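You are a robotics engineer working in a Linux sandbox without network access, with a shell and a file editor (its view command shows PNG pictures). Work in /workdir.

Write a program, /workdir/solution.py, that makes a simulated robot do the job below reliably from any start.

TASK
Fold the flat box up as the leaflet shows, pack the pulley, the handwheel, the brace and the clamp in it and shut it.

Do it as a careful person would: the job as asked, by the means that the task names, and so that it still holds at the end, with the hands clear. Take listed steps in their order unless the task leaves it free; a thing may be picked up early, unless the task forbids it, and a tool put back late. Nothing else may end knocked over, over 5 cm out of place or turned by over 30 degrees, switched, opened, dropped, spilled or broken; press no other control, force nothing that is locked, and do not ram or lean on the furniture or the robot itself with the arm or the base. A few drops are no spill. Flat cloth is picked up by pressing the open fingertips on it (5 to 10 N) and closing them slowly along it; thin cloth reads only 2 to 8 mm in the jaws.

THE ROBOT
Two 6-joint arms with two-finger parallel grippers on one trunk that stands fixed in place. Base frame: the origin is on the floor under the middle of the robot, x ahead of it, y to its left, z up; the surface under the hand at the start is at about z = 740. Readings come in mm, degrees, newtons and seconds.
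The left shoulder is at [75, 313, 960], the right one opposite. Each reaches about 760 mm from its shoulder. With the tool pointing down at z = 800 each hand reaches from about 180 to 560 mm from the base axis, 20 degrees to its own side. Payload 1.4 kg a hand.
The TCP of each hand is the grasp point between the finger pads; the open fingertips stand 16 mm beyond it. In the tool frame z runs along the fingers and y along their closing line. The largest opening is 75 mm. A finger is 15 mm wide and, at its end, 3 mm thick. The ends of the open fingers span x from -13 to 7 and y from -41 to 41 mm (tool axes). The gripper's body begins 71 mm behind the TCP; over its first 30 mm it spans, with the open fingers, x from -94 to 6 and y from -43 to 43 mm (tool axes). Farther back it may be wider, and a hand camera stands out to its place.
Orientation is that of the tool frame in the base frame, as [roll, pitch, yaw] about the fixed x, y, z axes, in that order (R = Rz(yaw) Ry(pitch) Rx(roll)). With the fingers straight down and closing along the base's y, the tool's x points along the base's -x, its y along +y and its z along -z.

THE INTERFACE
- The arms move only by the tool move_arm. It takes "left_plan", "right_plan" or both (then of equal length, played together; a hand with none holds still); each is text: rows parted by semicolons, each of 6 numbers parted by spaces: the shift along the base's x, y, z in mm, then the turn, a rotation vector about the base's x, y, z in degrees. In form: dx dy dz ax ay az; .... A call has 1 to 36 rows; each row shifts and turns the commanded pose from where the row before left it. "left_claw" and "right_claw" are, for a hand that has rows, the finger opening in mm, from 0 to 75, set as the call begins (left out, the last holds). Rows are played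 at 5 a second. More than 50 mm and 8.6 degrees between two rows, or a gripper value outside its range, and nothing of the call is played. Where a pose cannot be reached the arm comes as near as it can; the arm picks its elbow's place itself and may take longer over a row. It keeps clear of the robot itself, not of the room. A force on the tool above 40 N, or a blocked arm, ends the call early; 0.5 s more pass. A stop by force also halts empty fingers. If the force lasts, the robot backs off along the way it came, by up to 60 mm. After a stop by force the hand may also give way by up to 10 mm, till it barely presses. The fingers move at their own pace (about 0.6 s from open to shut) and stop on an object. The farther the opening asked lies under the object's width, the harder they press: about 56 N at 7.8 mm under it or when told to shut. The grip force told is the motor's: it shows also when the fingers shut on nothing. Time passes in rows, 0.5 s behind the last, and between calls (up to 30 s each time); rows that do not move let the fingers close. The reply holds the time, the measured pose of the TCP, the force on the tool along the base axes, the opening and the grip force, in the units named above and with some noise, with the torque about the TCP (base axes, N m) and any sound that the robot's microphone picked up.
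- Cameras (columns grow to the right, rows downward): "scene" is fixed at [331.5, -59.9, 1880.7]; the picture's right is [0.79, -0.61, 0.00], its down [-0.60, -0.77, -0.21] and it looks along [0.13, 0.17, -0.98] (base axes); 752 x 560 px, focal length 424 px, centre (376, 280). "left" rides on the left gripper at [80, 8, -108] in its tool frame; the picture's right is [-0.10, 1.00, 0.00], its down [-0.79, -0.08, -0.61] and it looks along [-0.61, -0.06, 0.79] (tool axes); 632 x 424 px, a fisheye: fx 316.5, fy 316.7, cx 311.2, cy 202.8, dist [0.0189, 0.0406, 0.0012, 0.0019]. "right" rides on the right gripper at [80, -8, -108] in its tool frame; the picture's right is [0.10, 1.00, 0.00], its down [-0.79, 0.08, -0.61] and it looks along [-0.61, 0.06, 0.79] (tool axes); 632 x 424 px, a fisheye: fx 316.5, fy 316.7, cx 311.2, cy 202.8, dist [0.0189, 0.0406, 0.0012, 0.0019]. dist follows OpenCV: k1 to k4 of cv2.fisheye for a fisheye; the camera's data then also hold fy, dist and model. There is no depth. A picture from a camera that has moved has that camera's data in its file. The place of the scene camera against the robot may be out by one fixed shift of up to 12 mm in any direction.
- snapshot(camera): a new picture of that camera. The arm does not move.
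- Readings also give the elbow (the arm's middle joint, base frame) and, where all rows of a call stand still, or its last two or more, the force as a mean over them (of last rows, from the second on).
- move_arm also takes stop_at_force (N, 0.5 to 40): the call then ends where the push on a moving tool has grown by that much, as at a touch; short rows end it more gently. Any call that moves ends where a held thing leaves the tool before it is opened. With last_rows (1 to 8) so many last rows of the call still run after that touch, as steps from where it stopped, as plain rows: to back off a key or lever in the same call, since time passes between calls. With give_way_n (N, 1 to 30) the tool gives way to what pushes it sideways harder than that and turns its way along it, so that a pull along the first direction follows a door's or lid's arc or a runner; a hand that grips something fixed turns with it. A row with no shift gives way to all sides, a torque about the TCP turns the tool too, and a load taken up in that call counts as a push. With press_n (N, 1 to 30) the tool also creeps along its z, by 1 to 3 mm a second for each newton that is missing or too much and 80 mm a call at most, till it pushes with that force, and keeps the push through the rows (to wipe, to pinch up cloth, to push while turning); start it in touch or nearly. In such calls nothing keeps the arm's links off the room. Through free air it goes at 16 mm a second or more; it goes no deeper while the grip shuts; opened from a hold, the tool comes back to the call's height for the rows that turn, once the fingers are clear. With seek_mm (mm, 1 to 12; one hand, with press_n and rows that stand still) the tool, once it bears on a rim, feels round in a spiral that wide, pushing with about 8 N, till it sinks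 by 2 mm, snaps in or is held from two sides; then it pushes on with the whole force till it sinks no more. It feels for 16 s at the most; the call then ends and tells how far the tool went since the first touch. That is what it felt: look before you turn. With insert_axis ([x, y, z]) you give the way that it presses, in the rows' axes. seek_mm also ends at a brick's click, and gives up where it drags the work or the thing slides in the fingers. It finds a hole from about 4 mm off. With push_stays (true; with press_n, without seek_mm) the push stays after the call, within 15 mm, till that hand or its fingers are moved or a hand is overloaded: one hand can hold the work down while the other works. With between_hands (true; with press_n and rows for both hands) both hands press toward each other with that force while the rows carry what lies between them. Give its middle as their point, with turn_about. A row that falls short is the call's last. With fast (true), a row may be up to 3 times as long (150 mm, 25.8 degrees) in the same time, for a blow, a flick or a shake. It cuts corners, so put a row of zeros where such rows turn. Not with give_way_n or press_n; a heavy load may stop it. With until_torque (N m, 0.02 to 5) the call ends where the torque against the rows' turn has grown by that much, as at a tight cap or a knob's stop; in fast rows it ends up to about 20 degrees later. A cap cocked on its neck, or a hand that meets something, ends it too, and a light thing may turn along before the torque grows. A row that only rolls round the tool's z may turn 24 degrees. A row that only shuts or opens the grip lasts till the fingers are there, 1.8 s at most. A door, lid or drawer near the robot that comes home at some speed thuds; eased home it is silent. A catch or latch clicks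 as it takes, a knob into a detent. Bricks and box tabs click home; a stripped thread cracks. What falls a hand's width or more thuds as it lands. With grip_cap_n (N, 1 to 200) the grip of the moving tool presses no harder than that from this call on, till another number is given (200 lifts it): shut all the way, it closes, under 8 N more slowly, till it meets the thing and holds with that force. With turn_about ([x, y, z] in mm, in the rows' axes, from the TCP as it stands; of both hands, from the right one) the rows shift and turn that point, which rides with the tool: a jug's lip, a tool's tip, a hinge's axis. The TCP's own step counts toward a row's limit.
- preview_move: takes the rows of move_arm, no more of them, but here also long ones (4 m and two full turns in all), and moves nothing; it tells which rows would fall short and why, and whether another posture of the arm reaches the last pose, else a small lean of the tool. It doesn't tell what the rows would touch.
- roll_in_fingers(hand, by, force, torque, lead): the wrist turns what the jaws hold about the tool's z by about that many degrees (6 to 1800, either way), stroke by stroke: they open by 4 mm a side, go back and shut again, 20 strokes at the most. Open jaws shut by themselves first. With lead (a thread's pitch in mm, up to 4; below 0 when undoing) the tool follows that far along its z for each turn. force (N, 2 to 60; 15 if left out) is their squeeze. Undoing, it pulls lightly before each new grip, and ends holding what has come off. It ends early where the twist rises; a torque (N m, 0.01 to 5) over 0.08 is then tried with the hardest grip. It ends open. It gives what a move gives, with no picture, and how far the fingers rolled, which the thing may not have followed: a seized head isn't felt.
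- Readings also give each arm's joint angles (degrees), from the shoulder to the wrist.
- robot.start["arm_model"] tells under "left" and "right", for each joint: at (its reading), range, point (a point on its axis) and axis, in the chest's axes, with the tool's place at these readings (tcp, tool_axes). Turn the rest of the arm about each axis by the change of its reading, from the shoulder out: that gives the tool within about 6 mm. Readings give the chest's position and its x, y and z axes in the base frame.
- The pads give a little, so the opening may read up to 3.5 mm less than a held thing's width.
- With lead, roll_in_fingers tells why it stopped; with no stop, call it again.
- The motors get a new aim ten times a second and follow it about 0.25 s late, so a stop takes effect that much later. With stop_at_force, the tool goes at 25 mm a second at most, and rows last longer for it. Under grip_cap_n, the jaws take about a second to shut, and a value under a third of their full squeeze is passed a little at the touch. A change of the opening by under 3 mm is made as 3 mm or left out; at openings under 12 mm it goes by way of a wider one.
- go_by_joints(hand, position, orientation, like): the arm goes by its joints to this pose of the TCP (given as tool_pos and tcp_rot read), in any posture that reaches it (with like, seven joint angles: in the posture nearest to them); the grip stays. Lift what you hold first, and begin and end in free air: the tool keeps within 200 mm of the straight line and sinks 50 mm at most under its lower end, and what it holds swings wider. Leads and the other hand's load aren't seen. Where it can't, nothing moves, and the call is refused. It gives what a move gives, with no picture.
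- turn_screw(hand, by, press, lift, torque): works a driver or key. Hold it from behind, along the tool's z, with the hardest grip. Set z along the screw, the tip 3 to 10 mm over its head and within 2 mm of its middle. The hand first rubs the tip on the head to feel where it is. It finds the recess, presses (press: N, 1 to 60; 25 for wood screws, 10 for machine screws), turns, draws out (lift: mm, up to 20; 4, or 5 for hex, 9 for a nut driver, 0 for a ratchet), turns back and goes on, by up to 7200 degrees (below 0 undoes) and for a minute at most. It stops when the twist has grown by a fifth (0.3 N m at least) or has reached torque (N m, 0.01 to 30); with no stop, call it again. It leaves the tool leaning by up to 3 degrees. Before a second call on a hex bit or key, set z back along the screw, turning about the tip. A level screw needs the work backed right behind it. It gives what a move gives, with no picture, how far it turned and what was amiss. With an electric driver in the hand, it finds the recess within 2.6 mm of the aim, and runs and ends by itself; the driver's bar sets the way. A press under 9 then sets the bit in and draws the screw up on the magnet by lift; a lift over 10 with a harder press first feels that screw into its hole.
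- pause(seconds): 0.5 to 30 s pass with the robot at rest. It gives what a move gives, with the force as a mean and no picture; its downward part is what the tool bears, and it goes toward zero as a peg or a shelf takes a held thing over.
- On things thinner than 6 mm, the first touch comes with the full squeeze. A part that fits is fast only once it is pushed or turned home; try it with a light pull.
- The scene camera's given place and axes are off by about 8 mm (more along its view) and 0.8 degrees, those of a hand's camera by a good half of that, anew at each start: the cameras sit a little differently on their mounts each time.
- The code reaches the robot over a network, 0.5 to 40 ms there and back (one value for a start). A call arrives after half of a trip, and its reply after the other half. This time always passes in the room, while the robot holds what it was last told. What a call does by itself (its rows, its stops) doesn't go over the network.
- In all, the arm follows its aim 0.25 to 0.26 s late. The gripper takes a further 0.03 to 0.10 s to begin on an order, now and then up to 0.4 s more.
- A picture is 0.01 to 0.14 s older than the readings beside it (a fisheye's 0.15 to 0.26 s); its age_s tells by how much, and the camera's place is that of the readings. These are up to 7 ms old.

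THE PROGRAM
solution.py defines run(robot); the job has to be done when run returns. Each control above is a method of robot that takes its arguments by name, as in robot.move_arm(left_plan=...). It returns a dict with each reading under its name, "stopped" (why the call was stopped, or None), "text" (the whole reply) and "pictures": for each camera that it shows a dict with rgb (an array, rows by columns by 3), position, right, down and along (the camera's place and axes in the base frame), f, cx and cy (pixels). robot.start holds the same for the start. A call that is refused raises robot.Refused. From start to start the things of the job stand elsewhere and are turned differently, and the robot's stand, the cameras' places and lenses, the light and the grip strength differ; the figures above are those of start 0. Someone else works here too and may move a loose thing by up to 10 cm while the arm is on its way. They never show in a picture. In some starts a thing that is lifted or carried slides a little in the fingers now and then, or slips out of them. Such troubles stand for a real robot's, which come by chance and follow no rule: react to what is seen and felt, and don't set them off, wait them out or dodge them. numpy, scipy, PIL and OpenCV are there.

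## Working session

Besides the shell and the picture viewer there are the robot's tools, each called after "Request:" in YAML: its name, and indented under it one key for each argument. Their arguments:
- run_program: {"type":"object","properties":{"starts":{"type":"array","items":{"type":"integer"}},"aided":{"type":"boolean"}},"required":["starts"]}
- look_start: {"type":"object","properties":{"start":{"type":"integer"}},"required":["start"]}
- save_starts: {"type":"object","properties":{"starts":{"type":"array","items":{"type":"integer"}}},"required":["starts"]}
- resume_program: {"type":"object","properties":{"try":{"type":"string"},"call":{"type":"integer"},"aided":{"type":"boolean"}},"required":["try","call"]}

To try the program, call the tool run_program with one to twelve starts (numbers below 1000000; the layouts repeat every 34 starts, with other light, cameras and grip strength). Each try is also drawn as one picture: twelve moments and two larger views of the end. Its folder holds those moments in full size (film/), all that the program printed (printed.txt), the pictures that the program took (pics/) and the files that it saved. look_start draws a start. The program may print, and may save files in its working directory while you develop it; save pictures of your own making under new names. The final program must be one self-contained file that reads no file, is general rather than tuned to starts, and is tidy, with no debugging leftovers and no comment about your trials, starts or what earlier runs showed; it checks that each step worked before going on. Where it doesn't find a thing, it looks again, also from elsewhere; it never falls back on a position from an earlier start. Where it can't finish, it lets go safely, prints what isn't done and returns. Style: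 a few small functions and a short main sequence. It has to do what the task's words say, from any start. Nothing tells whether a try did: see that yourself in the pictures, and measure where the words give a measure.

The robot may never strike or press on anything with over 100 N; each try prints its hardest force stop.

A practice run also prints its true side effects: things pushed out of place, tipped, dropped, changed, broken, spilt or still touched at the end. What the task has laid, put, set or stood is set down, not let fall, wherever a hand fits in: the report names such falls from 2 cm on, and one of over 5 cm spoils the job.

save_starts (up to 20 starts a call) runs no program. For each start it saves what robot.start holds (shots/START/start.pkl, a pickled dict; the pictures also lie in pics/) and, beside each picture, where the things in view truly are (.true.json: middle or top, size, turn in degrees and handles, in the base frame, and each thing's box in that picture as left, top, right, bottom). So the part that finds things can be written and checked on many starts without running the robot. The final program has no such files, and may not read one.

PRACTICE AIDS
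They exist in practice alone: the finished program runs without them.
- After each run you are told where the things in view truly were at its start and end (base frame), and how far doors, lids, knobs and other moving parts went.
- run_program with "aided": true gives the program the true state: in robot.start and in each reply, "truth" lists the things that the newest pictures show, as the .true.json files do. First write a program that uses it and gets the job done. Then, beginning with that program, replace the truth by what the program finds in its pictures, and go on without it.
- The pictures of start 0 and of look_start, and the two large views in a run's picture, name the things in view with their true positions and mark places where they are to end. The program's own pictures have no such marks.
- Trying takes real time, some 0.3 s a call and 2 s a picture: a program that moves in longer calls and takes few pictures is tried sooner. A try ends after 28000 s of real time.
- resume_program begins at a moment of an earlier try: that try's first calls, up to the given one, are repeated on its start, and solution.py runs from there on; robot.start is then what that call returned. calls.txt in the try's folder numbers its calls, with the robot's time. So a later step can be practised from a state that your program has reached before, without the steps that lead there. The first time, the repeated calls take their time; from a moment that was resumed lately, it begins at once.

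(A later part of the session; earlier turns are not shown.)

```bash
cd /workdir && cat src/d_hands.py src/e_table.py
```

```text
# ---------------------------------------------------------------- moving and looking

class Touch(NamedTuple):
    """A fingertip's place, the tool's axes and its push, in the box frame."""
    point: tuple
    R: np.ndarray
    force: tuple = (0, 0, 0)
    finger: float = 0.0  # where that tip is on the closing line
    spill: float = 0.0  # how far from it, along that line, the push acts

    def by(self, shift):
        return self._replace(point=np.add(self.point, shift))

    def pushing(self, *force):
        return self._replace(force=force)


class Plane:
    """Touches in an upright plane through a point of the box frame; the fingers close along its way."""

    def __init__(self, origin, way, flip, lean):
        self.origin, self.way = np.array([*origin, 0.0]), np.array([*way, 0.0])
        self.R = rot(self.way, lean) @ upright(np.degrees(np.arctan2(way[1], way[0])) - 90 * flip)
        self.flip = flip

    def __call__(self, x, z, pitch, finger=0.0, force=(0, 0), spill=0.0):
        """x, finger and the force's first part count along the way; at a positive pitch the tips point that way."""
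        return Touch(self.origin + x * self.way + (z - 0.5) * Z, rot(np.cross(self.way, Z), pitch) @ self.R,
                     force[0] * self.way + force[1] * Z, self.flip * finger, self.flip * spill)

    def tip(self, job, hand, finger):
        place = job.tip(hand, self.flip * finger) - self.origin
        return place @ self.way, place[2]


GIVE = 0.11  # mm per N that the fingers yield unseen by the motors
SLACK = np.array([0.25, 0.3, 0.35, 0.35, 0.35, 0.4])  # how far friction keeps each joint behind its aim


class Job:
    """The robot, the pose last asked of each hand, and what is believed of the box."""

    def __init__(self, robot):
        self.robot, self.now, self.belief = robot, dict(robot.start), Belief()
        self.aim = {hand: self.reading(hand) for hand in SIDE}
        self.parts, self.places, self.edge, self.room = {}, {}, None, np.inf
        self.clicks, self.mishaps = 0, 0

    @property
    def box(self):
        return self.belief.box

    def reading(self, hand):
        return (np.array(self.now[hand + '_tool_pos'], float),
                Rotation.from_euler('xyz', self.now[hand + '_tcp_rot'], degrees=True).as_matrix())

    def width(self, hand):
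        return self.now[hand + '_gripper_width']

    def grip(self, hand):
        return self.now[hand + '_grip_force']

    def push(self, hand):
        return -self.box.R.T @ self.now[hand + '_contact_force']

    def tip(self, hand, finger=0.0):
        """Where a fingertip is, in the box frame."""
        p, R = self.belief.true_pose(hand, ik(hand, *self.reading(hand))[0])
        return self.box.R.T @ (p + R @ [0, finger, 16] - self.box.centre)

    def command(self, hand, touch):
        """The pose to ask for so that the soft arm ends at a touch."""
        box, finger = self.box, np.array([0, touch.finger, 16])
        force, R = box.R @ touch.force, box.R @ touch.R
        p = box(*touch.point) + GIVE * force - R @ finger
        ask = p, R
        for _ in range(2):
            got = self.belief.true_pose(hand, ik(hand, *ask)[0])
            ask = ask[0] + p - got[0], R @ got[1].T @ ask[1]
        if not force.any():
            return ask
        q = ik(hand, *ask)[0]
        bent = fk(hand, q + np.degrees(jacobian(hand, q, finger + touch.spill * Y).T @ force / JOINT_STIFFNESS))
        return bent[0] + ask[0] - fk(hand, q)[0], bent[1]

    def margin(self, hand, touches):
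        return min(leeway(hand, *self.command(hand, touch)) for touch in touches)

    def choose(self, hand, options, touches, enough=6):
        """The first of the options whose touches are well within reach (more so after a mishap), or the nearest to that."""
        best = (-np.inf, None)
        for option in options:
            best = max(best, (self.margin(hand, touches(*option)), option), key=lambda pair: pair[0])
            if best[0] >= enough + 4 * self.mishaps:
                break
        trace_choice(self, hand, best)  # dev
        need(best[0] > -25, f'the {hand} hand does not reach there')
        return best[1]

    def plane(self, hand, touches):
        """The plane along the box's middle, from front to back, leaned so that a hand reaches some touches."""
        options = [((0, 0), (0, 1), -1, lean) for lean in (0, 10, 20, 30, 40)]
        return Plane(*self.choose(hand, options, lambda *option: touches(Plane(*option))))

    def play(self, ways, step, turn, hold, **settings):
        """Takes the hands through poses; tells whether they got to the end."""
        rows, leads_to = {hand: [] for hand in ways}, []
        for k in range(max(map(len, ways.values()))):
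            legs = {}
            for hand, way in ways.items():
                (p0, R0), (p, R) = self.aim[hand], way[min(k, len(way) - 1)]
                legs[hand], self.aim[hand] = np.r_[p - p0, rotvec(R @ R0.T)], (p, R)
            n = 1 + int(max(max(np.linalg.norm(d[:3]) / step, np.linalg.norm(d[3:]) / turn) for d in legs.values()))
            leads_to += [k] * n
            for hand, leg in legs.items():
                rows[hand] += [' '.join(f'{v:.3f}' for v in leg / n)] * n
        leads_to += leads_to[-1:] * hold
        for i in range(0, len(leads_to), 36):
            plans = {h + '_plan': '; '.join((rows[h] + ['0 0 0 0 0 0'] * hold)[i:i + 36]) for h in ways}
            self.now.update(self.robot.move_arm(**plans, **settings))
            self.clicks += self.now['text'].count('click')
            trace_move(self, ways)  # dev
            stopped, wanted = self.now['stopped'], dict(self.aim)
            if stopped or 'out of reach' in self.now['text']:
                self.aim.update({h: self.reading(h) for h in (SIDE if stopped else ways)})
                slipped = re.search(r'row (\d+).*left the tool', stopped or '')
                if not slipped:
                    return False
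                k = leads_to[min(i + int(slipped[1]), len(leads_to)) - 1]
                return self.play({h: ways.get(h, [])[k:] or [wanted[h]] for h in SIDE}, step, turn, hold, **settings)
        return True

    def move(self, hand, touches, claw=None, cap=200, step=10, turn=8, hold=0, other=None):
        """Takes a hand through touches, and with it the other hand through its own."""
        ways = {hand: [self.command(hand, touch) for touch in touches]}
        if other:
            ways[OTHER[hand]] = [self.command(OTHER[hand], touch) for touch in other]
        grip = {} if claw is None else {hand + '_claw': float(np.clip(claw, 0, 75)), 'grip_cap_n': cap}
        done = self.play(ways, step, turn, hold, **grip)
        need(not self.now['stopped'], 'a hand has met something')
        return done

    def feel(self, hand, touch):
        """Sets the fingertips down lightly; tells how much higher than a touch they find what is there."""
        for z in (5, 2, -1, -4):
            self.move(hand, [touch.by((z + 3) * Z), touch.by(z * Z).pushing(0, 0, -6)], step=8)
            if self.push(hand)[2] < -8:
                break
        return (self.tip(hand, touch.finger) - 0.06 * self.push(hand) - touch.point)[2]

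    def wait(self, seconds):
        self.now.update(self.robot.pause(seconds=seconds))

    def fly(self, hand, pose, claw=None, height=120):
        """Takes a hand up, by its joints across, and down to a pose in free air."""
        def rise(p, R):
            lift = max(TABLE + height - p[2], 0)
            return [drawn_in(hand, p + k * lift * Z, R) for k in ((0.5, 1) if lift else (0,))]
        grip = {} if claw is None else {hand + '_claw': claw, 'grip_cap_n': 200}
        if hand == 'right':
            height = max(height, self.box.rims()[0][:, 2].max() - TABLE + 60)
        for _ in range(2):
            up, down = rise(*self.aim[hand]), rise(*pose)[::-1]
            across = np.linspace(up[-1], down[0], int(np.abs(down[0] - up[-1]).max() / 7) + 2)[1:-1]
            way = [*(fk(hand, q) for q in up), *(kept_clear(hand, *fk(hand, q)) for q in across),
                   *(fk(hand, q) for q in down), pose]
            if self.play({hand: way}, 48, 8.4, 1, **grip):
                q = ik(hand, *self.reading(hand))[0]
                self.aim[hand] = fk(hand, q + np.clip(ik(hand, *pose)[0] - q, -SLACK, SLACK))
                return
            need(not self.now['stopped'], f'the {hand} hand has met something')
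            if np.linalg.norm(self.aim[hand][0] - pose[0]) < 20:
                return
        raise Failed(f'the {hand} hand does not get through')

    def hover(self, hand, touch, claw=None, height=120):
        self.fly(hand, self.command(hand, touch), claw, height)

    def home(self, hand, height=120):
        place = np.array([250, 500.0 * SIDE[hand], 940])
        if np.linalg.norm(self.aim[hand][0] - place) > 30:
            self.fly(hand, (place, upright(30 * SIDE[hand])), height=height)

    def picture(self, camera):
        if camera in SIDE:
            self.wait(0.5)  # a picture is older than its readings, so the arm has to be at rest
        return self.belief.picture(camera, self.robot.snapshot(camera=camera)['pictures'][camera])

    def look(self, camera, guesses=()):
        """Brings the belief up to date from a new picture, and gives that."""
        pic = self.picture(camera)
        seen = self.belief.match(pic, guesses)
        trace_look(self, camera + ' ' + self.belief.told)  # dev
        need(seen, 'the box is not as expected')
        return pic

    def approach(self, hand, touch, claw, height=120):
        """Brings a hand to a touch in free air and makes sure from there where the box is."""
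        for _ in range(3):
            self.hover(hand, touch, claw, height)
            before = self.box(*touch.point)
            self.look(hand)
            shift = np.linalg.norm(self.box(*touch.point) - before)
            need(shift < 35, 'the box has been moved')
            if shift < 12:
                return

    def spot(self, place):
        """A place on the table in the box frame."""
        return self.box.R.T @ ([*place, TABLE] - self.box.centre)

    def riding(self, touch, pose):
        """Where a touch on the box comes to when the box is brought to a pose."""
        R = rot(Z, pose[2] - self.box.yaw)
        return Touch(self.spot(pose[:2]) + R @ touch.point, R @ touch.R)

    def heading(self, hand, spot):
        """The direction from an arm's foot to a spot, in the box frame."""
        x, y = spot - self.spot((60, 300 * SIDE[hand]))[:2]
        return np.degrees(np.arctan2(y, x))

    def view(self, hand, target, ways, height=130, lean=0):
        """A touch from which the hand's camera looks at a spot of the box frame, along one of these directions."""
        outward = rot(Z, self.heading(hand, target)) @ X

        def poses(tilt, way):
            point = [*target, height] - 90 * rot(Z, way) @ X - 2 * tilt * outward
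            return [Touch(point, rot(np.cross(outward, Z), tilt) @ rot(outward, lean) @ upright(way))]
        return poses(*self.choose(hand, product((0, 10, -10, 20, 35, 50), ways), poses, 9))[0]


# ---------------------------------------------------------------- what lies on the table

PARTS = {'pulley': (1.27, 0.0), 'handwheel': (-0.86, 0.41), 'brace': (-0.58, -0.46), 'clamp': (1.23, 0.40)}
PART_TOP, TRAY_SIZE = 22.0, 170.0


def cells(points):
    """Columns and rows of base-frame points in a view from above."""
    return np.round((np.asarray(points)[..., 1::-1] + [800, 0]) / 4).astype(np.int32)


def coloured_like(pic, part):
    """Which pixels of a picture have a part's colour, strong or pale."""
    colour = np.array(PARTS[part]) * [1, 2]
    seen = pic.colour * [1, 2]
    strength = seen @ colour / (colour @ colour)
    off = np.linalg.norm(seen - strength[..., None] * colour, axis=2)
    return ((strength > 0.5) & (off < 0.1 + 0.25 * strength) & (pic.light > 18)).astype(np.float32)


def spots_of(belief, pic, part):
    """Middles of the patches in a picture that have a part's colour and size."""
    mask = (belief.from_above(pic, coloured_like(pic, part), PART_TOP - 4) > 0.4).astype(np.uint8)
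    mask = cv2.morphologyEx(mask, cv2.MORPH_CLOSE, np.ones((4, 4), np.uint8), anchor=(1, 1))
    _, _, stats, middles = cv2.connectedComponentsWithStats(mask)
    return [np.array([4 * v, 4 * u - 800]) for (u, v), (_, _, w, h, area) in zip(middles, stats)
            if area > 15 and 6 < max(w, h) < 21]


def parts_in(belief, pic):
    """The places of the four parts if a picture shows them together, else None."""
    groups = np.array(list(product(*(spots_of(belief, pic, part) for part in PARTS))))
    if len(groups):
        spread = np.linalg.norm(groups - groups.mean(1, keepdims=True), axis=2).max(1)
        if spread.min() < 130:
            return dict(zip(PARTS, groups[spread.argmin()]))
    return None


def front_edge(belief, pics):
    """The x at which the bright table top begins."""
    light = np.hstack([belief.from_above(pic, np.where(pic.kind > 0, 0, pic.light), 0)[:, 75:275] for pic in pics])
    with np.errstate(all='ignore'):
        rise = np.where((light[6:] > 62) & (light[:-6] > 5), np.log(light[6:] / light[:-6]), np.nan)[:85]
    steep = np.array([(row > 0.2).sum() / max(np.isfinite(row).sum(), 40) for row in rise])
    return 4.0 * np.nonzero(steep >= 0.8 * min(steep.max(), 0.7))[0].max() + 4


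def coloured_cells(belief, pic):
    """The cells in which a picture shows neither table nor card, but something of strong colour."""
    warm, green = pic.colour[..., 0], pic.colour[..., 1]
    odd = ((warm > 0.85) | (warm < -0.4) | (np.abs(green) > 0.25)) & (pic.light > 20)
    odd = belief.from_above(pic, odd.astype(np.float32), 10) > 0.6
    return cv2.morphologyEx(odd.astype(np.uint8), cv2.MORPH_OPEN, np.ones((3, 3), np.uint8))


def clutter_in(belief, pics, parts):
    """Cells that coloured things, the parts' tray or the robot's stand take up."""
    clutter = np.max([coloured_cells(belief, pic) for pic in pics], 0)
    middle, _, turn = cv2.minAreaRect(cells(list(parts.values())))
    corners = cv2.boxPoints((middle, (TRAY_SIZE / 4, TRAY_SIZE / 4), turn))
    return cv2.fillPoly(cv2.circle(clutter, (200, 0), 22, 1, -1), [corners.round().astype(np.int32)], 1)
```

```bash
cd /workdir && cat src/f_survey.py src/g_crease.py
```

```text
# ---------------------------------------------------------------- finding things and sliding the blank

MIDDLE = np.array([0, 70.0, 0])  # of the flat blank
PRESS, PULL = 7, 6  # the fingertips' push onto the card, and along it


def lookouts(job, hand):
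    """Pictures of the table: the scene camera's, and then those of a hand's camera from several places."""
    job.home('right')
    job.home('left')
    yield job.picture('scene')
    for heading in SIDE[hand] * np.array([-20, -50, 12]):
        job.fly(hand, ([60, 300 * SIDE[hand], 1000] + 245 * rot(Z, heading) @ X, upright(heading)), 75, 220)
        yield job.picture(hand)


def find_box(job):
    """Finds the box anew, wherever it is; gives the picture that shows it."""
    spread = 75 if job.belief.locked else 180  # with its walls up, it looks much the same turned half round
    turns = job.box.yaw + np.arange(-spread, spread, 3)
    for pic in lookouts(job, 'right'):
        score = job.belief.search([pic], turns)
        trace(job, 'search', pic.name, round(score, 2))  # dev
        if score > (0.75 if pic.name == 'scene' else 0.4) and job.belief.match(pic):
            trace_look(job, pic.name + ' ' + job.belief.told)  # dev
            return pic
    raise Failed('the box is not to be seen')


def calibrate(job, hand, target):
    """Shows a hand's camera the box from several sides, which tells the errors of arm and camera."""
    pics = []
    for turn, lean in ((0, 0), (-65, -18), (65, 18)):
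        way = job.heading(hand, target)
        job.hover(hand, job.view(hand, target, (way + turn, way + turn / 2), 150, lean), 75)
        pics.append(job.picture(hand))
        job.belief.fit_fingertips(pics[-1], job.width(hand))
        need(job.belief.fit(pics[-1]) > AGREES, 'the box is not as expected')
        trace_look(job, hand)  # dev
    return pics


def find_parts(job):
    for pic in lookouts(job, 'left'):
        parts = parts_in(job.belief, pic)
        if parts:
            return parts
    raise Failed('the parts are not to be seen')


def map_room(job, pics):
    """Adds what these pictures show to the map of how far each place is from the nearest thing."""
    clutter = clutter_in(job.belief, pics, job.parts)
    room = cv2.distanceTransform(1 - clutter, cv2.DIST_L2, 5) - cv2.distanceTransform(clutter, cv2.DIST_L2, 5)
    job.room = np.minimum(job.room, 4 * room)
    cv2.imwrite('map.png', np.maximum(job.belief.from_above(pics[0], pics[0].data['rgb'])[..., ::-1], (job.room < 0)[..., None] * np.uint8([255, 0, 0]))[::-1, ::-1])  # dev


def survey(job):
    """Finds the box, the parts, the table's edge and whatever is in the way."""
    find_box(job)
    close_ups = calibrate(job, 'right', MIDDLE[:2])
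    job.home('right')
    overviews = [job.belief.picture('scene', job.robot.start['pictures']['scene']), job.picture('scene')]
    job.belief.fit(overviews[0])
    job.edge, job.parts = front_edge(job.belief, overviews), find_parts(job)
    map_room(job, overviews + close_ups)
    trace(job, 'edge', job.edge, 'parts', np.mean(list(job.parts.values()), 0))  # dev


def calibrate_left(job):
    job.home('right')
    calibrate(job, 'left', (0, -80))


def footprint(job, extra=()):
    """Points of the box that lie low, and extra ones, in the box frame."""
    points = (job.box.rims()[0][::3] - job.box.centre) @ job.box.R
    return np.array([*points[points[:, 2] < 25, :2], *extra])


def placed(poses, points):
    """Where points of the box lie, as x + iy, for poses (x, y, yaw) of it."""
    return poses[..., :1] + 1j * poses[..., 1:2] + np.exp(1j * np.radians(poses[..., 2:])) * (points @ [1, 1j])


def room_at(job, spots):
    return map_coordinates(job.room, [spots.real / 4, (spots.imag + 800) / 4], order=1, mode='nearest')


def crowding(job, poses, points, gap=22):
    """For poses of the box, how much nearer than a gap these points of it come to what else is there."""
    return (np.maximum(gap - room_at(job, placed(poses, points)), 0) ** 2).sum(-1)


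class Place(NamedTuple):
    """Where the box is wanted, so that both arms reach what they work on."""
    x: float
    y: float
    yaw: float
    inset: float  # how far inside the table's edge it has to be
    extra: tuple = ()  # more points of the box frame that need room
    give: tuple = (0, 1, 0)  # how x, y and yaw go together where it has to keep clear of something


def free_pose(job, place):
    """The free pose that is nearest to a wanted place."""
    aside = np.arange(-240, 121, 4)
    poses = place[:3] + np.outer(aside, place.give)
    poses[:, 0] = np.maximum(poses[:, 0], job.edge + place.inset)
    return poses[(5 * crowding(job, poses, footprint(job, place.extra)) + aside ** 2 / 4).argmin()]


def pivot_for(turn):
    """The point to turn the blank about; for a small turn it is nearer to the left arm."""
    return MIDDLE if abs(turn) > 55 else -45 * Y


def overhang(job, poses):
    """How much the blank's middle, at these poses, is too near to the table's edge or the robot."""
    return max(max(job.edge + 50, 275) - placed(poses, MIDDLE[None, :2]).real.min(), 0)


def room_to_turn(job, goal):
    """The shift that gives the blank room to turn on its way to a goal."""
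    here, points = job.belief.x[PLACE], footprint(job)
    turn = wrap(goal[2] - here[2])
    turns = np.array([[*((rot(Z, here[2]) - rot(Z, here[2] + angle)) @ pivot_for(turn))[:2], angle]
                      for angle in np.linspace(0, turn, 12)])
    least_x = max(job.edge + 40, 260) + min(1.1 * abs(turn), 58)

    def cost(shift):
        poses = here + [*shift, 0] + turns
        x, y = job.box(*pivot_for(turn))[:2] + shift
        unfit = max(np.hypot(x - 60, y - 300) - 665, np.hypot(x - 60, y + 300) - 510, 0)
        rest = np.array([*(goal - poses[-1])[:2], 0])
        way = np.r_[np.linspace(here, poses[0], 5)[1:-1], poses, np.linspace(poses[-1], poses[-1] + rest, 4)[1:]]
        return (2 * crowding(job, way, points, 40).mean() + 2 * unfit ** 2 + 5 * max(least_x - x, 0) ** 2
                + 100 * overhang(job, poses) ** 2 + np.abs(shift).sum() + 200 * any(shift) + np.abs(rest).sum() / 2)
    return min(product(range(-240, 121, 20), range(-200, 241, 40)), key=cost)


def stroke(job, ways, claw):
    """Presses the card down with the fingertips and draws it along a way, with one hand or both."""
    for hand, way in ways.items():
        (job.approach if hand == 'right' else job.hover)(hand, way[0].by(35 * Z), claw)
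    poses = {}
    for hand, way in ways.items():
        job.move(hand, [way[0].by(5 * Z)])
        steps = np.diff([touch.point for touch in way], axis=0)
        pulls = PULL * steps / np.linalg.norm(steps, axis=1, keepdims=True)
        touches = [way[0]] * 5 + [touch.pushing(*pull) for touch, pull in zip(way, [pulls[0], *pulls])] + [way[-1]]
        poses[hand] = [job.command(hand, touch.by(5 * Z)) for touch in touches]
    job.play(poses, 8, 8, 0, press_n=PRESS, insert_axis=[0, 0, -1])
    trace(job, job.now['text'][:400].replace('\n', ' | ') if job.now['stopped'] else '')  # dev
    job.aim.update({hand: job.reading(hand) for hand in ways})
    job.play({hand: [(job.aim[hand][0] + 60 * Z, job.aim[hand][1])] for hand in ways}, 12, 8, 0)


def spin(job, turn):
    """Turns the blank, with the fingertips of the hands on either side of the point that it turns about."""
    def way(hand, lean):
        half = np.sign(turn) * min(0.55 * abs(turn) + 3.5, 33)  # the fingertips slip and give a little
        arc = np.linspace(-half, half, 6) + 88 - job.box.yaw
        spots = [pivot_for(turn) + 3 * Z + 122 * SIDE[hand] * rot(Z, angle) @ X for angle in arc]
        return [Touch(spot, rot(Z, job.heading(hand, spot[:2])) @ rot(Y, -lean) @ DOWN) for spot in spots]
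    job.home('right')
    stroke(job, {hand: way(*job.choose(hand, product([hand], (10, 0, 20, -12, 30, -24, 43)), way, 10)) for hand in SIDE}, 0)
    job.home('left')
    find_box(job)


def drag(job, shift):
    """Shifts the blank, with both fingertips of the right hand on its floor."""
    shift = np.array([*shift, 0.0])
    shift = job.box.R.T @ (shift + overhang(job, job.belief.x[PLACE] + shift) * X)

    def way(spot, lean, angle, flip):
        touch = Plane(spot, (rot(Z, 90 + angle) @ shift)[:2] / np.linalg.norm(shift), flip, lean)(0, 3, 0)
        return [touch.by(k * shift) for k in (0, 0.5, 1)]
    spots = (0, 35), (-55, 35), (55, 35), (0, -40), (0, 180)
    options = product(spots, (0, 15, -15, 28, -28), (0, 30, -30, 60, -60), (1, -1))
    best = job.choose('right', options, lambda *option: [t.by(z * Z) for t in way(*option) for z in (0, 110)], 12)
    stroke(job, {'right': way(*best)}, 66)
    job.belief.x[PLACE] += job.box.R @ shift
    job.belief.loosen(PLACE, np.array([8, 8, 4]) * (1 + np.linalg.norm(shift) / 150))
    job.hover('right', job.view('right', (0, 40), range(0, 360, 45)))
    job.look('right')


def brush_back(job, place, way):
    """Brushes a cloth back along a way, if it has come off its place on the table along with the blank."""
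    heading = np.degrees(np.arctan2(way[1], way[0])) - job.box.yaw
    for rounds_left in (3, 2, 1, 0):
        job.hover('right', job.view('right', job.spot(place - 110 * way)[:2], heading + np.array([0, 30, -30])), 60)
        pic = job.look('right')
        strayed = np.argwhere(coloured_cells(job.belief, pic) * (job.room > 40)) * 4 - [0, 800]
        strayed = strayed[np.linalg.norm(strayed - (place - 70 * way), axis=1) < 120]
        trace(job, 'strayed', len(strayed), len(strayed) and room_at(job, strayed @ [1, 1j]).max())  # dev
        if len(strayed) < 25 or not rounds_left:
            return map_room(job, [pic])
        start = strayed.mean(0) + way * (((strayed - strayed.mean(0)) @ way).min() - 25)
        end = start + way * (15 + room_at(job, strayed @ [1, 1j]).max())

        def touches(lean):
            R = rot(Z, heading) @ rot(Y, -lean) @ DOWN
            return [Touch(job.spot(at) + z * Z, R) for at, z in ((start, 60), (start, 8), (end, 8), (end - 25 * way, 70))]
        path = touches(*job.choose('right', product((15, 30, 0, 45)), touches))
        job.hover('right', path[0])
        job.move('right', path[1:], step=8)
        job.belief.loosen(PLACE, [10, 10, 3])


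def pull_clear(job):
    """Draws the blank straight away from anything that touches it."""
    here, points = job.belief.x[PLACE], footprint(job)
    spots = placed(here, points)
    touched = spots[room_at(job, spots) < 6]

    def cost(shift):
        return crowding(job, np.linspace(here, here + shift, 8), points, 50).mean() + 200 * overhang(job, here + shift - 15 * X)
    if len(touched):
        shift = min((rot(Z, angle) @ X * 120 for angle in range(0, 360, 10)), key=cost)[:2]
        drag(job, shift)
        brush_back(job, np.array([touched.real.mean(), touched.imag.mean()]), -shift / 120)


def slide(job, goal):
    """Slides the flat blank on the table to a pose."""
    job.home('left')
    for _ in range(16):
        miss = goal - job.belief.x[PLACE]
        trace(job, 'slide', job.belief.x[PLACE], job.box(*MIDDLE)[:2], goal, job.robot.place())  # dev
        if abs(wrap(miss[2])) > 6:
            shift = room_to_turn(job, goal)
            if any(shift):
                drag(job, shift)
            else:
                spin(job, wrap(miss[2]))
        elif abs(miss[0]) > 12 or abs(miss[1]) > 20:
            drag(job, miss[:2])
        else:
            return
    raise Failed('the blank does not slide into place')


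# ---------------------------------------------------------------- the side walls

WALL = 48.2  # from a side's hinge to its edge


def pin(job, x, y, force, width=75):
    """Presses the card down with both left fingertips, as near to a spot as they reach; gives the touch."""
    def pressed(nearer, heading):
        R = rot(Z, heading) @ rot(X, 43) @ upright(90)
        return [Touch((x, y - nearer, 3.5), R, (0, -force / 7, -force)), Touch((x, y - nearer, 45) - 20 * R[:, 2], R)]
    touch, above = pressed(*job.choose('left', product(range(0, 121, 20), (0, 12, 24)), pressed))
    job.approach('left', above, width)
    job.move('left', [touch.pushing(0, 0, 0), touch])
    need(job.push('left')[2] < -0.4 * force, 'the hand does not hold the card down')
    return touch


def unpin(job, touch):
    job.move('left', [touch.pushing(0, 0, 0), Touch(touch.point - 40 * touch.R[:, 2] + 50 * Z, touch.R)], step=15)
    job.home('left')


def bite(job, at, steepest):
    """Prises the edge of a flat panel up with one finger while the other holds the card down; tells whether it did."""
    def pinned(pitch, width):
        return at(inner, level, pitch, -width / 2, (-7, -18))

    def let_go():
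        job.move('right', [at(inner, 3, 0, -33, (0, -6)), at(inner, 3, 0, -37.5), at(inner + 2, 22, -4, -37.5)], 75, step=8)
    gap, pitch = 3.5, -4
    for _ in range(4):
        outer, inner = WALL + gap, WALL + gap - 75
        job.move('right', [at(outer, 15, pitch, 37.5), at(outer, 4, pitch, 37.5), at(outer, 0, pitch, 37.5, (0, -2))]
                 + [at(inner, 5.5, pitch, -37.5, (0, -force), 15.5) for force in (9, 16)], step=6)
        before = at.tip(job, 'right', 37.5)[0]
        level = 5.5 - np.clip((23 + job.push('right')[2]) / 4, -4, 2.5)
        job.move('right', [at(inner, level, pitch, -width / 2, (-1, -16), width / 2 - 26) for width in np.linspace(75, 68, 9)],
                 55, cap=10)
        if job.grip('right') > 4:
            break
        stuck = before - at.tip(job, 'right', job.width('right') / 2)[0] < 8
        pitch, gap = (pitch + 1.2, gap - 1) if stuck else (pitch - 1, gap + 2)
        let_go()
    else:
        return False
    inner, held = at.tip(job, 'right', -job.width('right') / 2)[0] + 1, 0
    for goal, squeeze in ((4, 7), (10, 10), (14, 6), (20, 9))[:4 if steepest > 14 else 3]:
        width = job.width('right')
        job.move('right', [pinned(pitch + (goal - pitch) * k, width - k) for k in (0.25, 0.5, 0.75, 1)], width - squeeze, cap=15)
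        pitch, level = goal, level - np.clip((21 + job.push('right')[2]) / 5, -2, 2)
        held += job.grip('right') > 3
    let_go()
    return held >= 3


def prise(job, at, steepest):
    """Bites at a flat panel till its edge stays off the table; tells whether it may do so."""
    good = 0
    for _ in range(4):
        good += bite(job, at, steepest)
        if good == 2:
            break
    return good > 0


def on_panel(at, angle, outward, push):
    """The touch of the outer finger on the back of a panel that stands at this angle."""
    c, s = np.cos(np.radians(angle)), np.sin(np.radians(angle))
    pitch = np.interp(angle, [45, 90, 120], [-outward, -min(outward, 5), 0])
    force = push * np.interp(angle, [120, 170], [-1, -0.2]), push * np.interp(angle, [105, 170], [0, -1])
    if angle < 90:
        deep = min(np.interp(angle, [45, 90], [11, 0.31 * WALL]), WALL * s - 1)
        return at(WALL * c + 1.5 + deep * np.tan(np.radians(pitch)), 1.5 + WALL * s - deep, pitch, 30, force)
    return at(0.69 * WALL * c + 1.5 * s, 1.5 + 0.69 * WALL * s - 1.5 * c, pitch, 30, force)


def felt_angle(job, at):
    """The angle of the panel that the outer finger pushes."""
    x, z = at.tip(job, 'right', job.width('right') / 2)
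    if x > 0:
        return np.degrees(np.arccos(min((x - 1.5) / WALL, 1)))
    return np.degrees(np.arctan2(z - 1.5, x) - 3 / np.hypot(x, z))


def push_over(job, at, outward, angle, top=138):
    """Pushes a panel whose edge is off the table up and over to the top angle; gives the angle that it will keep."""
    push = 8
    job.move('right', [at(WALL + 10, 20, -outward, 30), on_panel(at, angle, outward, 0).by(7 * at.way + 3 * Z)], 60, step=8)
    at.origin[2] += np.clip(-(job.push('right')[2] + 1) / 3, 0, 4)  # the finger may be on the table already
    beside = on_panel(at, angle, outward, 0)
    job.move('right', [beside.by(5 * at.way), beside, on_panel(at, angle, outward, push)], step=5)
    for _ in range(12):
        goal = min(angle + 28, top)
        angles = np.linspace(angle, goal, 4)[1:]
        job.move('right', [on_panel(at, a, outward, push) for a in angles], step=4, turn=4, hold=1)
        angle = felt_angle(job, at)
        trace(job, 'push', round(goal), round(push, 1), 'felt', round(angle), 'g', job.grip('right'), job.robot.changes(), job.robot.place())  # dev
        if angle > top - 4 or job.grip('right') < 0.5:
            break
        push = np.clip(push + np.clip((goal - angle) / 9, -4, 2), 4.5, 14)
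    held = job.grip('right') > 0.5
    if held:
        job.wait(10)
    back = [on_panel(at, a, outward, 0) for a in np.linspace(angle, 0.5 * angle, 5)]
    job.move('right', back + [back[-1].by(60 * Z)], step=12)
    return 0.64 * (angle - 10) if held else 12


def measure_fold(job, name, hinge, way):
    """Looks at a panel from inside the box, which shows steep angles, and if it is low from above its hinge."""
    along = np.degrees(np.arctan2(way[1], way[0])) + np.array([90, -90])
    job.belief.loosen(PLACE, [3, 3, 2])
    for inside, claw in ((115, 0), (10, 75)):
        job.hover('right', job.view('right', hinge - inside * way, along), claw)
        job.look('right', any_of(name, range(0, 125, 5)))
        if job.box.fold[name] > 65:
            return


def fold_side(job, name):
    """Folds a flat side so far over that it springs back to nearly upright."""
    way = np.array(PANELS[name][2])
    hinge = 96.5 * way + [0, 45]

    def reach(outward, steepest, lean, flip):
        at = Plane(hinge, way, flip, lean)
        return [at(WALL - 71, 3, steepest, -30, (-7, -18)), at(WALL, 25, -outward, 30, (-8, 0)), at(-25, 15, 0, 30)]
    options = product((12, 8, 4, 0), (20, 14), -way[0] * np.array([18, 10, 0, -10]), (1, -1))
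    outward, steepest, lean, flip = job.choose('right', options, reach, 4)
    at = Plane(hinge, way, flip, lean)
    for _ in range(4):
        angle = job.box.fold[name]
        if angle >= 76:
            return
        job.home('right')
        held = pin(job, -38 * way[0], -60, 22)
        job.approach('right', at(WALL + 10, 25 + angle / 2, -8, 37.5), 75)
        at.origin[2] += job.feel('right', at(WALL - 66, 4.2, 5, -37.5))
        trace(job, 'level', at.origin[2].round(1))  # dev
        job.move('right', [at(WALL + 10, 18, -4, 37.5)])
        if angle > 28 or prise(job, at, steepest):
            job.belief.expect({name: push_over(job, at, outward, max(angle, 12))}, 8)
        unpin(job, held)
        measure_fold(job, name, hinge, way)
        trace(job, name, round(job.box.fold[name]), 'truly', job.robot.folds().get(name))  # dev
    need(job.box.fold[name] >= 70, f'the {name} does not stay up')
```

```bash
cd /workdir && cat src/h_walls.py src/i_lid.py
```

```text
# ---------------------------------------------------------------- ears and the double front wall

FRONT = Plane((0, 0), (0, 1), -1, 0)  # the left hand's plane, its camera toward the robot


def bend(job, name, at, top, rest, early=0):
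    """Takes a panel by its faces and swings it to the top angle, from which it springs back to the rest angle.

    at(angle, back) is the right hand's touch on the panel, drawn back by so much.
    """
    if job.box.fold[name] > 20:
        with suppress(Failed):
            job.look('right', any_of(name, range(0, 100, 5)))
    angle = max(job.box.fold[name], 0)
    job.belief.expect({name: rest / 2}, 15)  # the best guess if it gets away
    job.move('right', [at(angle, 52), at(angle)], step=14)
    job.move('right', [at(max(angle, early))], 0, hold=3)
    need(1 < job.width('right') < 5, f'the {name} is not in the fingers')
    swung = job.move('right', [at(a) for a in np.linspace(max(angle, early), top, 17)[1:]], hold=1)
    trace(job, name, 'top', job.robot.changes(), job.robot.place())  # dev
    need(swung and 1 < job.width('right') < 5, f'the {name} has not followed the fingers')
    job.wait(10)
    job.move('right', [at(a) for a in np.linspace(top, rest, 8)[1:]])
    job.move('right', [at(rest), at(rest), at(rest, 56)], 30, step=15)
    job.belief.expect({name: rest - 2}, 4)
    job.belief.loosen(PLACE, [3, 3, 1])


def fold_ear(job, name):
    """Swings an ear inward about its upright hinge while the left hand holds the blank down."""
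    side, point, (_, half), _ = PANELS[name]
    end = np.sign(point[0])

    def swing(lean, early, stand, heading):
        T = rot(-end * Y, max(job.box.fold[side], stand) - 88)

        def at(angle, back=0):
            reach = [0.1 * end * back, 0, 29 + back] + 42 * half * rot(Z, end * half * angle) @ Y
            return Touch([96.5 * end, 81 * half, 1.5] + T @ reach,
                         T @ rot(Z, end * half * max(angle, early)) @ rot(end * X, lean) @ upright(heading))
        return at
    away = -10 if name == 'near front ear' else 0  # the lean that takes the gripper past the left hand
    options = sorted(product((0, -10, 10, -20, 20), (0, 15, 30), (80, 90), (90, -90)),
                     key=lambda o: abs(o[0] - away) / 20 + o[1] / 30 + o[2] / 15)
    option = job.choose('right', options, lambda *o: [swing(*o)(0, 52), swing(*o)(85, 56), *map(swing(*o), range(0, 153, 19))], 4)
    job.home('right')
    held = pin(job, *((-65 * end, -170) if half < 0 else (0, -100)), 12, 42)
    at, early = swing(*option), option[1]
    job.approach('right', at(job.box.fold[name], 52), 60)
    bend(job, name, at, *((154, 94) if half > 0 else (146, 85)), early)
    unpin(job, held)
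    job.belief.loosen(ANGLES[FOLDS.index(side)], 2)


# the planes in which each hand may take a wall by its faces: the near side wall, and the double front wall
HOLDS = {'right': [((96.5, 50), (1, 0), 1, lean) for lean in (-30, -20, -10, 0)],
         'left': [((x, -80.7), (0, -1), 1, lean) for lean, x in product((0, -12, -24, -32, -39), (0, 25, 50))]}


def wall_touches(*plane):
    """The touches by which a hand comes down to a wall, holds it, and leaves it."""
    return [Plane(*plane)(x, z, 0) for x, z in ((10, 80), (10, 18), (0, 18), (6, 80))]


def hold_wall(job, hand, plane=None):
    """Takes a wall by its faces; gives the touch."""
    above, beside, touch, _ = wall_touches(*plane or job.choose(hand, HOLDS[hand], wall_touches))
    job.approach(hand, above, 56)
    job.move(hand, [beside, touch], step=14)
    job.move(hand, [touch], 0, hold=3)
    thinnest, thickest = (1, 5) if hand == 'right' else (6, 14)
    need(thinnest < job.width(hand) < thickest, 'the wall is not in the fingers')
    return touch


def let_wall_go(job, hand, touch):
    job.move(hand, [touch])
    job.move(hand, [touch, touch, touch.by(62 * Z)], 40, step=14)


def route(job, goal):
    """Poses from where the box is to a goal, bowed so as to pass what else is there."""
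    here, points = job.belief.x[PLACE], footprint(job)
    line = np.linspace(here, here + np.r_[(goal - here)[:2], wrap(goal[2] - here[2])], 11)
    swell = np.sin(np.linspace(0, np.pi, 11))[:, None]
    bows = np.array(list(product(range(-48, 49, 8), range(-48, 49, 8), [0])))
    cost = crowding(job, line + swell * bows[:, None], points).mean(1) + np.linalg.norm(bows, axis=1)
    return line + swell * bows[cost.argmin()]


def carry(job, hand, goal):
    """Lifts the box a little by a wall and sets it down at a pose, or as near to it as one hold allows."""
    def touches(count, plane):
        return [job.riding(touch, pose) for touch in wall_touches(*plane) for pose in poses[:count:2]]
    job.home(OTHER[hand])
    poses = route(job, goal)
    count, plane = job.choose(hand, product((11, 7, 5), HOLDS[hand]), touches, 3)
    touch, way = hold_wall(job, hand, plane), route(job, goal)[:count]
    job.move(hand, [job.riding(touch.by(15 * Z), pose) for pose in way], step=12, turn=4, hold=1)
    job.belief.x[PLACE] = way[-1]
    let_wall_go(job, hand, touch)
    job.belief.loosen(PLACE, [5, 5, 3])
    job.look(hand)


def sweep_up(job, hand, wall, raised, under, top):
    """Slips shut fingers under a flat panel while the other hand raises the box, and sweeps the panel up to an angle.

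    under(angle, out) is the fingers' touch under the panel, so far out toward its edge.
    """
    holder, outside = OTHER[hand], under(0, 45)
    job.approach(hand, outside.by(60 * Z), 0)
    job.move(hand, [outside.by(20 * Z)], step=14, other=[raised])
    job.move(hand, [outside, under(0)], step=12)
    job.move(hand, [under(4), under(8)], other=[wall, wall.pushing(0, 0, -14)])
    trace(job, 'under', job.robot.changes(), job.robot.place())  # dev
    job.move(hand, [under(angle) for angle in np.linspace(8, top, 13)[1:]], step=14, hold=1)
    trace(job, 'sweep', job.robot.changes(), job.robot.place())  # dev
    job.wait(10)
    job.move(hand, [*(under(k * top) for k in (0.85, 0.7, 0.55, 0.4)), under(0.3 * top, 35)], step=14)
    let_wall_go(job, holder, wall)
    job.home(holder)
    job.belief.loosen(PLACE, [4, 4, 1.5])


def raise_front(job):
    """Sweeps the front panel upright, so that it stays half way up."""
    def under(angle, out=0):
        c, s = np.cos(np.radians(angle)), np.sin(np.radians(angle))
        return FRONT(-84 - (80 + out) * c, max((80 + out) * s - 3 * c, 0) + 8 * c * c, 55 - angle / 15, 0, (2 * s, 2 * s * c))
    if job.box.fold['front'] < 35:
        wall = hold_wall(job, 'right')
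        sweep_up(job, 'left', wall, wall.by(42 * Z), under, 95)
        job.hover('left', job.view('left', (0, -90), (0, 180, 30, 150)))
        job.belief.loosen(ANGLES[[FOLDS.index('rim'), FOLDS.index('inner')]], 3)
        job.look('left', any_of('front', range(0, 61, 5)))
        job.home('left')
    need(job.box.fold['front'] > 35, 'the front wall does not stay up')


def on_inner(at, wall, angle, along, pitch, width, push, inward=0):
    """The touch of the inner finger on the inner wall, along from the top of the front wall, at these angles of both."""
    wall, angle = np.radians([wall, angle])
    normal = np.array([np.sin(angle), np.cos(angle)])
    y, z = [-84 - 48.5 * np.cos(wall) - along * np.cos(angle), 3 + 48.5 * np.sin(wall) + along * np.sin(angle)] - 3 * normal
    return at(y, z, pitch, width / 2, push * normal + [inward, 0])


ROLL = [[(65, 70, 36, 48, 30, 1)],
        [(70, 75, 36, 46, 46, 1)] * 2,
        [(72, 77, 36, 45, 62, 1)] * 2,
        [(90, 95, 42, 45, 62, 4), (90, 120, 41, 42, 62, 6), (88, 145, 39, 38, 62, 6)],
        [(82, 160, 38, 34, 62, 6), (78, 177, 37, 28, 52, 6)],
        [(78, 200, 36, 18, 42, 7, 2)],
        [(80, 225, 35, 10, 33, 7, 5)]]


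def seat_tabs(job, at, heard):
    """Squeezes the inner wall against the outer one, and strokes it down with less and less squeeze till its tabs click."""
    job.move('left', [at(-52, 10, 0, 18)], 36, step=8)
    job.move('left', [at(-60, 10, 0, 13), at(-66, 12, -4, 10), at(-76, 17, -8, 5)], 0, step=8, hold=3)
    if 6 < job.width('left') < 14:
        job.move('left', [at(-76, 22, 0, 5)], 0, cap=14, hold=3)
        for squeeze, z in ((14, 18), (10, 15), (7, 12), (4, 9)):
            if job.clicks == heard:
                job.move('left', [at(-76, z, 0, 5, (0, -squeeze))], 0, cap=squeeze, step=2, hold=3)
    job.move('left', [at(-61, 12, 0, 20)], 40, hold=3)


def press_rim(job):
    """Presses on the top of the double wall with the back of a finger."""
    touch = FRONT(-38, 36, 48)
    job.hover('left', touch.by(45 * Z), 0, 80)
    job.move('left', [touch, touch.pushing(0, 0, -20)], step=8, hold=2)
    trace(job, 'rim', job.push('left'), job.clicks, job.robot.changes(), job.robot.place())  # dev
    job.move('left', [touch, touch.by(45 * Z)])


def roll_front(job):
    """Rolls the inner wall over the ears and down into the box, and presses it till its tabs click."""
    wall, angle, heard = hold_wall(job, 'right'), job.box.fold['front'], job.clicks
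    at = job.plane('left', lambda at: [at(-76, 17, -8, 5), at(-52, 10, 0, 18), at(-61, 80, 0, 20)])
    first = on_inner(at, angle, angle, 36, 50, 30, 0)
    job.approach('left', first.by([0, -45, 5]), 30)
    job.move('left', [first.by([0, -30, -6]), first])
    for stage in ROLL:
        job.move('left', [on_inner(at, *place) for place in stage], stage[-1][4], step=8)
        trace(job, 'roll', job.robot.changes(), job.robot.place())  # dev
    job.move('left', [at(-66, 21, 3, 11, (2, -4))], 22, step=8)
    for _ in range(6):
        seat_tabs(job, at, heard)
        job.move('left', [at(-61, 80, 0, 20)], step=20)
        press_rim(job)
        if job.clicks > heard:
            break
        job.move('left', [at(-61, 80, 0, 20), at(-61, 12, 0, 20)], 40, step=14)
    let_wall_go(job, 'right', wall)
    job.home('right')
    need(job.clicks > heard, 'the tabs of the front wall have not clicked')
    job.belief.locked = {name: 89.5 for name in FOLDS if re.search('front|rim|inner|side', name)}
    job.belief.expect(job.belief.locked, 1.5)
    job.hover('left', job.view('left', (0, -60), (0, 180, 30, 150)))
    job.belief.loosen(PLACE, [4, 4, 1.5])
    job.look('left')


# ---------------------------------------------------------------- back wall and lid

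def lid_point(back, lid, along):
    """y and z of the point of the lid that lies along from its hinge, with back wall and lid at these angles."""
    a, b = np.radians([back, back + lid])
    return np.array([84 + 48 * np.cos(a) + along * np.cos(b), 1.5 + 48 * np.sin(a) + along * np.sin(b)])


def look_at_lid(job):
    """Looks at back wall and lid from the side; gives how far the lid is from lying shut."""
    job.belief.loosen(PLACE, [3, 3, 1])
    job.hover('right', job.view('right', (30, 110), (180, 210, 150, 240), 240), 75)
    at_rest = chain(product(range(0, 66, 6), range(-2, 71, 6)), product([88], range(72, 96, 4)))
    job.look('right', [{'back': back, 'lid': lid} for back, lid in at_rest])
    return 180 - job.box.fold['back'] - job.box.fold['lid']


def raise_lid(job):
    """Sweeps the lid up with the back wall, so far that both stay well off the table."""
    def sweep(at):
        def under(angle, out=0):
            y, z = lid_point(min(0.84 * angle, 90), max(0.16 * angle, angle - 90), 173 + out)
            return at(y, z + max(7 - angle, 0), -52)
        return under
    if job.box.fold['back'] < 30:
        at = job.plane('right', lambda at: [sweep(at)(0, 45).by(60 * Z), *map(sweep(at), range(0, 121, 20))])
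        job.home('right')
        wall, tip = hold_wall(job, 'left'), rot(X, 10)
        sweep_up(job, 'right', wall, Touch(wall.point + [0, -3, 2], tip @ wall.R), sweep(at), 120)
        job.belief.expect({'back': 42, 'lid': 10}, 6)
        look_at_lid(job)
    need(job.box.fold['back'] > 30, 'the back wall does not stay up')


def astride(job, name, folds, point, way, camera):
    """The touch with a panel between the fingers at these folds; point and the tool's axes are given on the flat blank."""
    origin, R = Box([0, 0, 0, *{**job.box.fold, **folds}.values()]).frames[name]
    return Touch(origin + R @ point - TABLE * Z, R @ np.c_[camera, np.cross(way, camera), way])


def bend_on_lid(job, name, swing, options, top, rest):
    """Bends a panel of the raised lid, in the best of some ways, while the left hand holds the box."""
    job.home('right')
    wall = hold_wall(job, 'left')
    look_at_lid(job)
    at = swing(*job.choose('right', options, lambda *o: [swing(*o)(0, 52), swing(*o)(rest, 35), *map(swing(*o), np.linspace(0, top, 6))]))
    job.hover('right', at(job.box.fold[name], 52), 60)
    bend(job, name, at, top, rest)
    let_wall_go(job, 'left', wall)


def fold_wing(job, name):
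    """Swings a wing inward, taken from the lid's upper end; the lid is raised meanwhile as the arm needs it."""
    end = np.sign(PANELS[name][1][0])

    def swing(tilt, rise):
        def at(angle, back=0):
            folds = {name: angle, 'back': job.box.fold['back'] + 5 + rise * min(angle / 93, 1)}
            return astride(job, name, folds, [119.5 * end, 253 + back, 0], -R @ Y, -end * R @ X)
        R = rot(Z, -end * tilt)
        return at
    bend_on_lid(job, name, swing, product((10, 20, 0) if end > 0 else (30, 20, 45, 10), (0, 15, 35)), 155, 93)


def fold_flap(job):
    """Bends the flap part way in, and lowers the lid a little for the last of it."""
    def swing(tilt, flip):
        def at(angle, back=0):
            folds = {'flap': angle, 'back': job.box.fold['back'] - max(angle - 58, 0) / 2.5}
            return astride(job, 'flap', folds, [0, 304 + back, 0], -R @ Y, flip * R @ X)
        R = rot(Z, tilt)
        return at
    bend_on_lid(job, 'flap', swing, product((0, 15, -15, 30, -30), (1, -1)), 100, 58)
    job.home('right')


def behind_lid(at, back, lid, along, pitch=50, force=(0, 0)):
    """The touch of the upper of the open fingers on the lid's outside."""
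    slope = np.radians(back + lid)
    y, z = lid_point(back, lid, along) + 4 * np.array([np.sin(slope), -np.cos(slope)])
    return at(y, z - 1, -pitch, -37.5, force)


def bracing(at, push, back=90, pitch=37):
    """The touch with the lower finger high on the back wall, where the upper one keeps the lid two thirds down."""
    c, s = np.cos(np.radians(back)), np.sin(np.radians(back))
    return at(84 + 38.5 * c + 3 * s, 1.5 + 38.5 * s - 3 * c, -pitch, 37.5, (-push, -1))


def on_corner(at, lid, flap, push=0):
    """The touch of the half open left fingers astride the lid's front edge, one tip on the lid and one on the flap."""
    c, s = np.cos(np.radians(90 + lid + flap)), np.sin(np.radians(90 + lid + flap))
    y, z = lid_point(90, lid, 158) + [25 * c + 1.5 * s, 25 * s - 1.5 * c]
    pitch = np.degrees(np.arcsin(25 / 32 * np.sin(np.radians(flap)))) + lid - 90
    return at(y, z, max(pitch, 8), -16, (push, -1))


def on_lid(at, lid, pitch, push, width=46):
    """The touch of the farther of the left fingers on the lid."""
    y, z = lid_point(90, lid, 131)
    return at(y, z + 1, pitch, width / 2, (0, -push))


def lower_lid(job):
    """Pushes the back wall upright and the lid well down while the left fingers stop the box; gives the right hand's plane."""
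    back, lid = job.box.fold['back'], job.box.fold['lid']
    stages = [(back, lid, 135, 50), (50, 5, 120, 50), (60, 10, 105, 50), (75, 12, 90, 50), (85, 15, 80, 50),
              (90, 22, 75, 50), (90, 35, 72, 46), (90, 48, 69, 41)]

    def way(at):
        if lid > 35:  # with its crease set, the lid is pushed last, or its wings catch on the ears
            return [bracing(at, *stage) for stage in ((0, back, 72), (2, 65, 72), (4, 78, 70), (5, 90, 60), (3, 90, 48), (0,))]
        return [behind_lid(at, max(a, back), max(b, lid), along, pitch) for a, b, along, pitch in stages] + [bracing(at, 0)]
    at = job.plane('right', lambda at: [way(at)[0].by([0, 60, 10]), *way(at)[::2]])
    stop = FRONT(-86, 36, 50)
    job.approach('left', stop.by([0, -45, 40]), 0)
    job.move('left', [stop.by(-12 * Y), stop])
    job.hover('right', way(at)[0].by([0, 70, 0]), 75)
    job.move('right', way(at), step=8, hold=1)
    trace(job, 'low', job.robot.changes(), job.robot.place())  # dev
    job.move('left', [stop.by(-50 * Y)])
    job.belief.expect({'back': 88, 'lid': 58, 'near back ear': 90, 'far back ear': 90}, 4)
    job.belief.loosen(PLACE, [2, 5, 1.5])
    job.belief.loosen(ANGLES[FOLDS.index('flap')], 5)
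    return at


def tuck_in(job):
    """Lowers the lid, bends its flap inward with a left finger, tucks it in and presses the lid home."""
    brace = partial(bracing, lower_lid(job))
    job.hover('left', FRONT(-135, 135, 35), 32)
    job.look('left')
    job.move('right', [brace(1)], hold=1)
    trace(job, 'brace', job.robot.changes(), job.robot.place())  # dev
    at = job.plane('left', lambda at: [on_corner(at, 70, 120, 7), on_lid(at, 81, -5, 2), on_lid(at, 91, -8, 6)])
    corners = [on_corner(at, lid, job.box.fold['flap']) for lid in np.linspace(job.box.fold['lid'] - 9, 70, 4)]
    job.belief.expect({'back': 48, 'lid': 48, 'flap': 68}, 12)  # the best guess if it gets away
    job.move('left', [corners[0].by([0, -35, 10]), *corners], step=8, hold=1)
    trace(job, 'take', job.robot.changes(), job.robot.place())  # dev
    for flap, push in ((78, 2), (100, 5), (120, 7)):
        job.move('left', [on_corner(at, 70, flap, push)], step=5, hold=1, other=[brace(push)])
        trace(job, 'die', job.robot.changes(), job.robot.place())  # dev
    job.move('left', [on_corner(at, 75, 115, 7), on_corner(at, 79.5, 108, 5)], step=4, hold=1, other=[brace(6), brace(3)])
    need(job.push('left')[2] > -12, 'the flap does not go in')
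    trace(job, 'tuck', job.robot.changes(), job.robot.place())  # dev
    job.move('left', [on_lid(at, 80, 25, 2, 38), on_lid(at, 80.5, 12, 2, 38)], 38, step=6, other=[brace(1)])
    trace(job, 'out', job.robot.changes(), job.robot.place())  # dev
    job.move('left', [on_lid(at, 81, -5, 2)], 46, step=6, hold=1)
    trace(job, 'out', job.robot.changes(), job.robot.place())  # dev
    job.move('left', [on_lid(at, 91, -8, 6)], step=4, hold=1)
    trace(job, 'home', job.robot.changes(), job.robot.place())  # dev
    job.wait(10)
    job.move('right', [brace(0).by(shift) for shift in ([0, 8, 5], [0, 50, 70])], step=12)
    job.move('left', [on_lid(at, 88, -8, 0), on_lid(at, 88, 0, 0).by([0, -30, 60])], step=8)
    job.belief.expect({'back': 88, 'lid': 92, 'flap': 88, 'near wing': 90, 'far wing': 90}, 3)


def press_lid(job):
    """Presses on the front of a lid that is tucked in."""
    touch = FRONT(-55, 51, 30)
    job.home('right')
    job.hover('left', touch.by(50 * Z), 0)
    job.move('left', [touch, touch.pushing(0, 0, -8)], step=6, hold=8)
    job.move('left', [touch, touch.by(50 * Z)])


def shut(job):
    """Shuts the lid, and sees that it stays shut."""
    for rounds_left in (2, 1, 0):
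        job.home('left')
        gape = look_at_lid(job)
        trace(job, 'gape', round(gape, 1), job.robot.folds().get('back', 0) + job.robot.folds().get('lid', 0))  # dev
        if gape < 1.5 or not rounds_left:
            break
        (press_lid if gape < 12 else tuck_in)(job)
    need(gape < 5, 'the lid does not stay shut')
```

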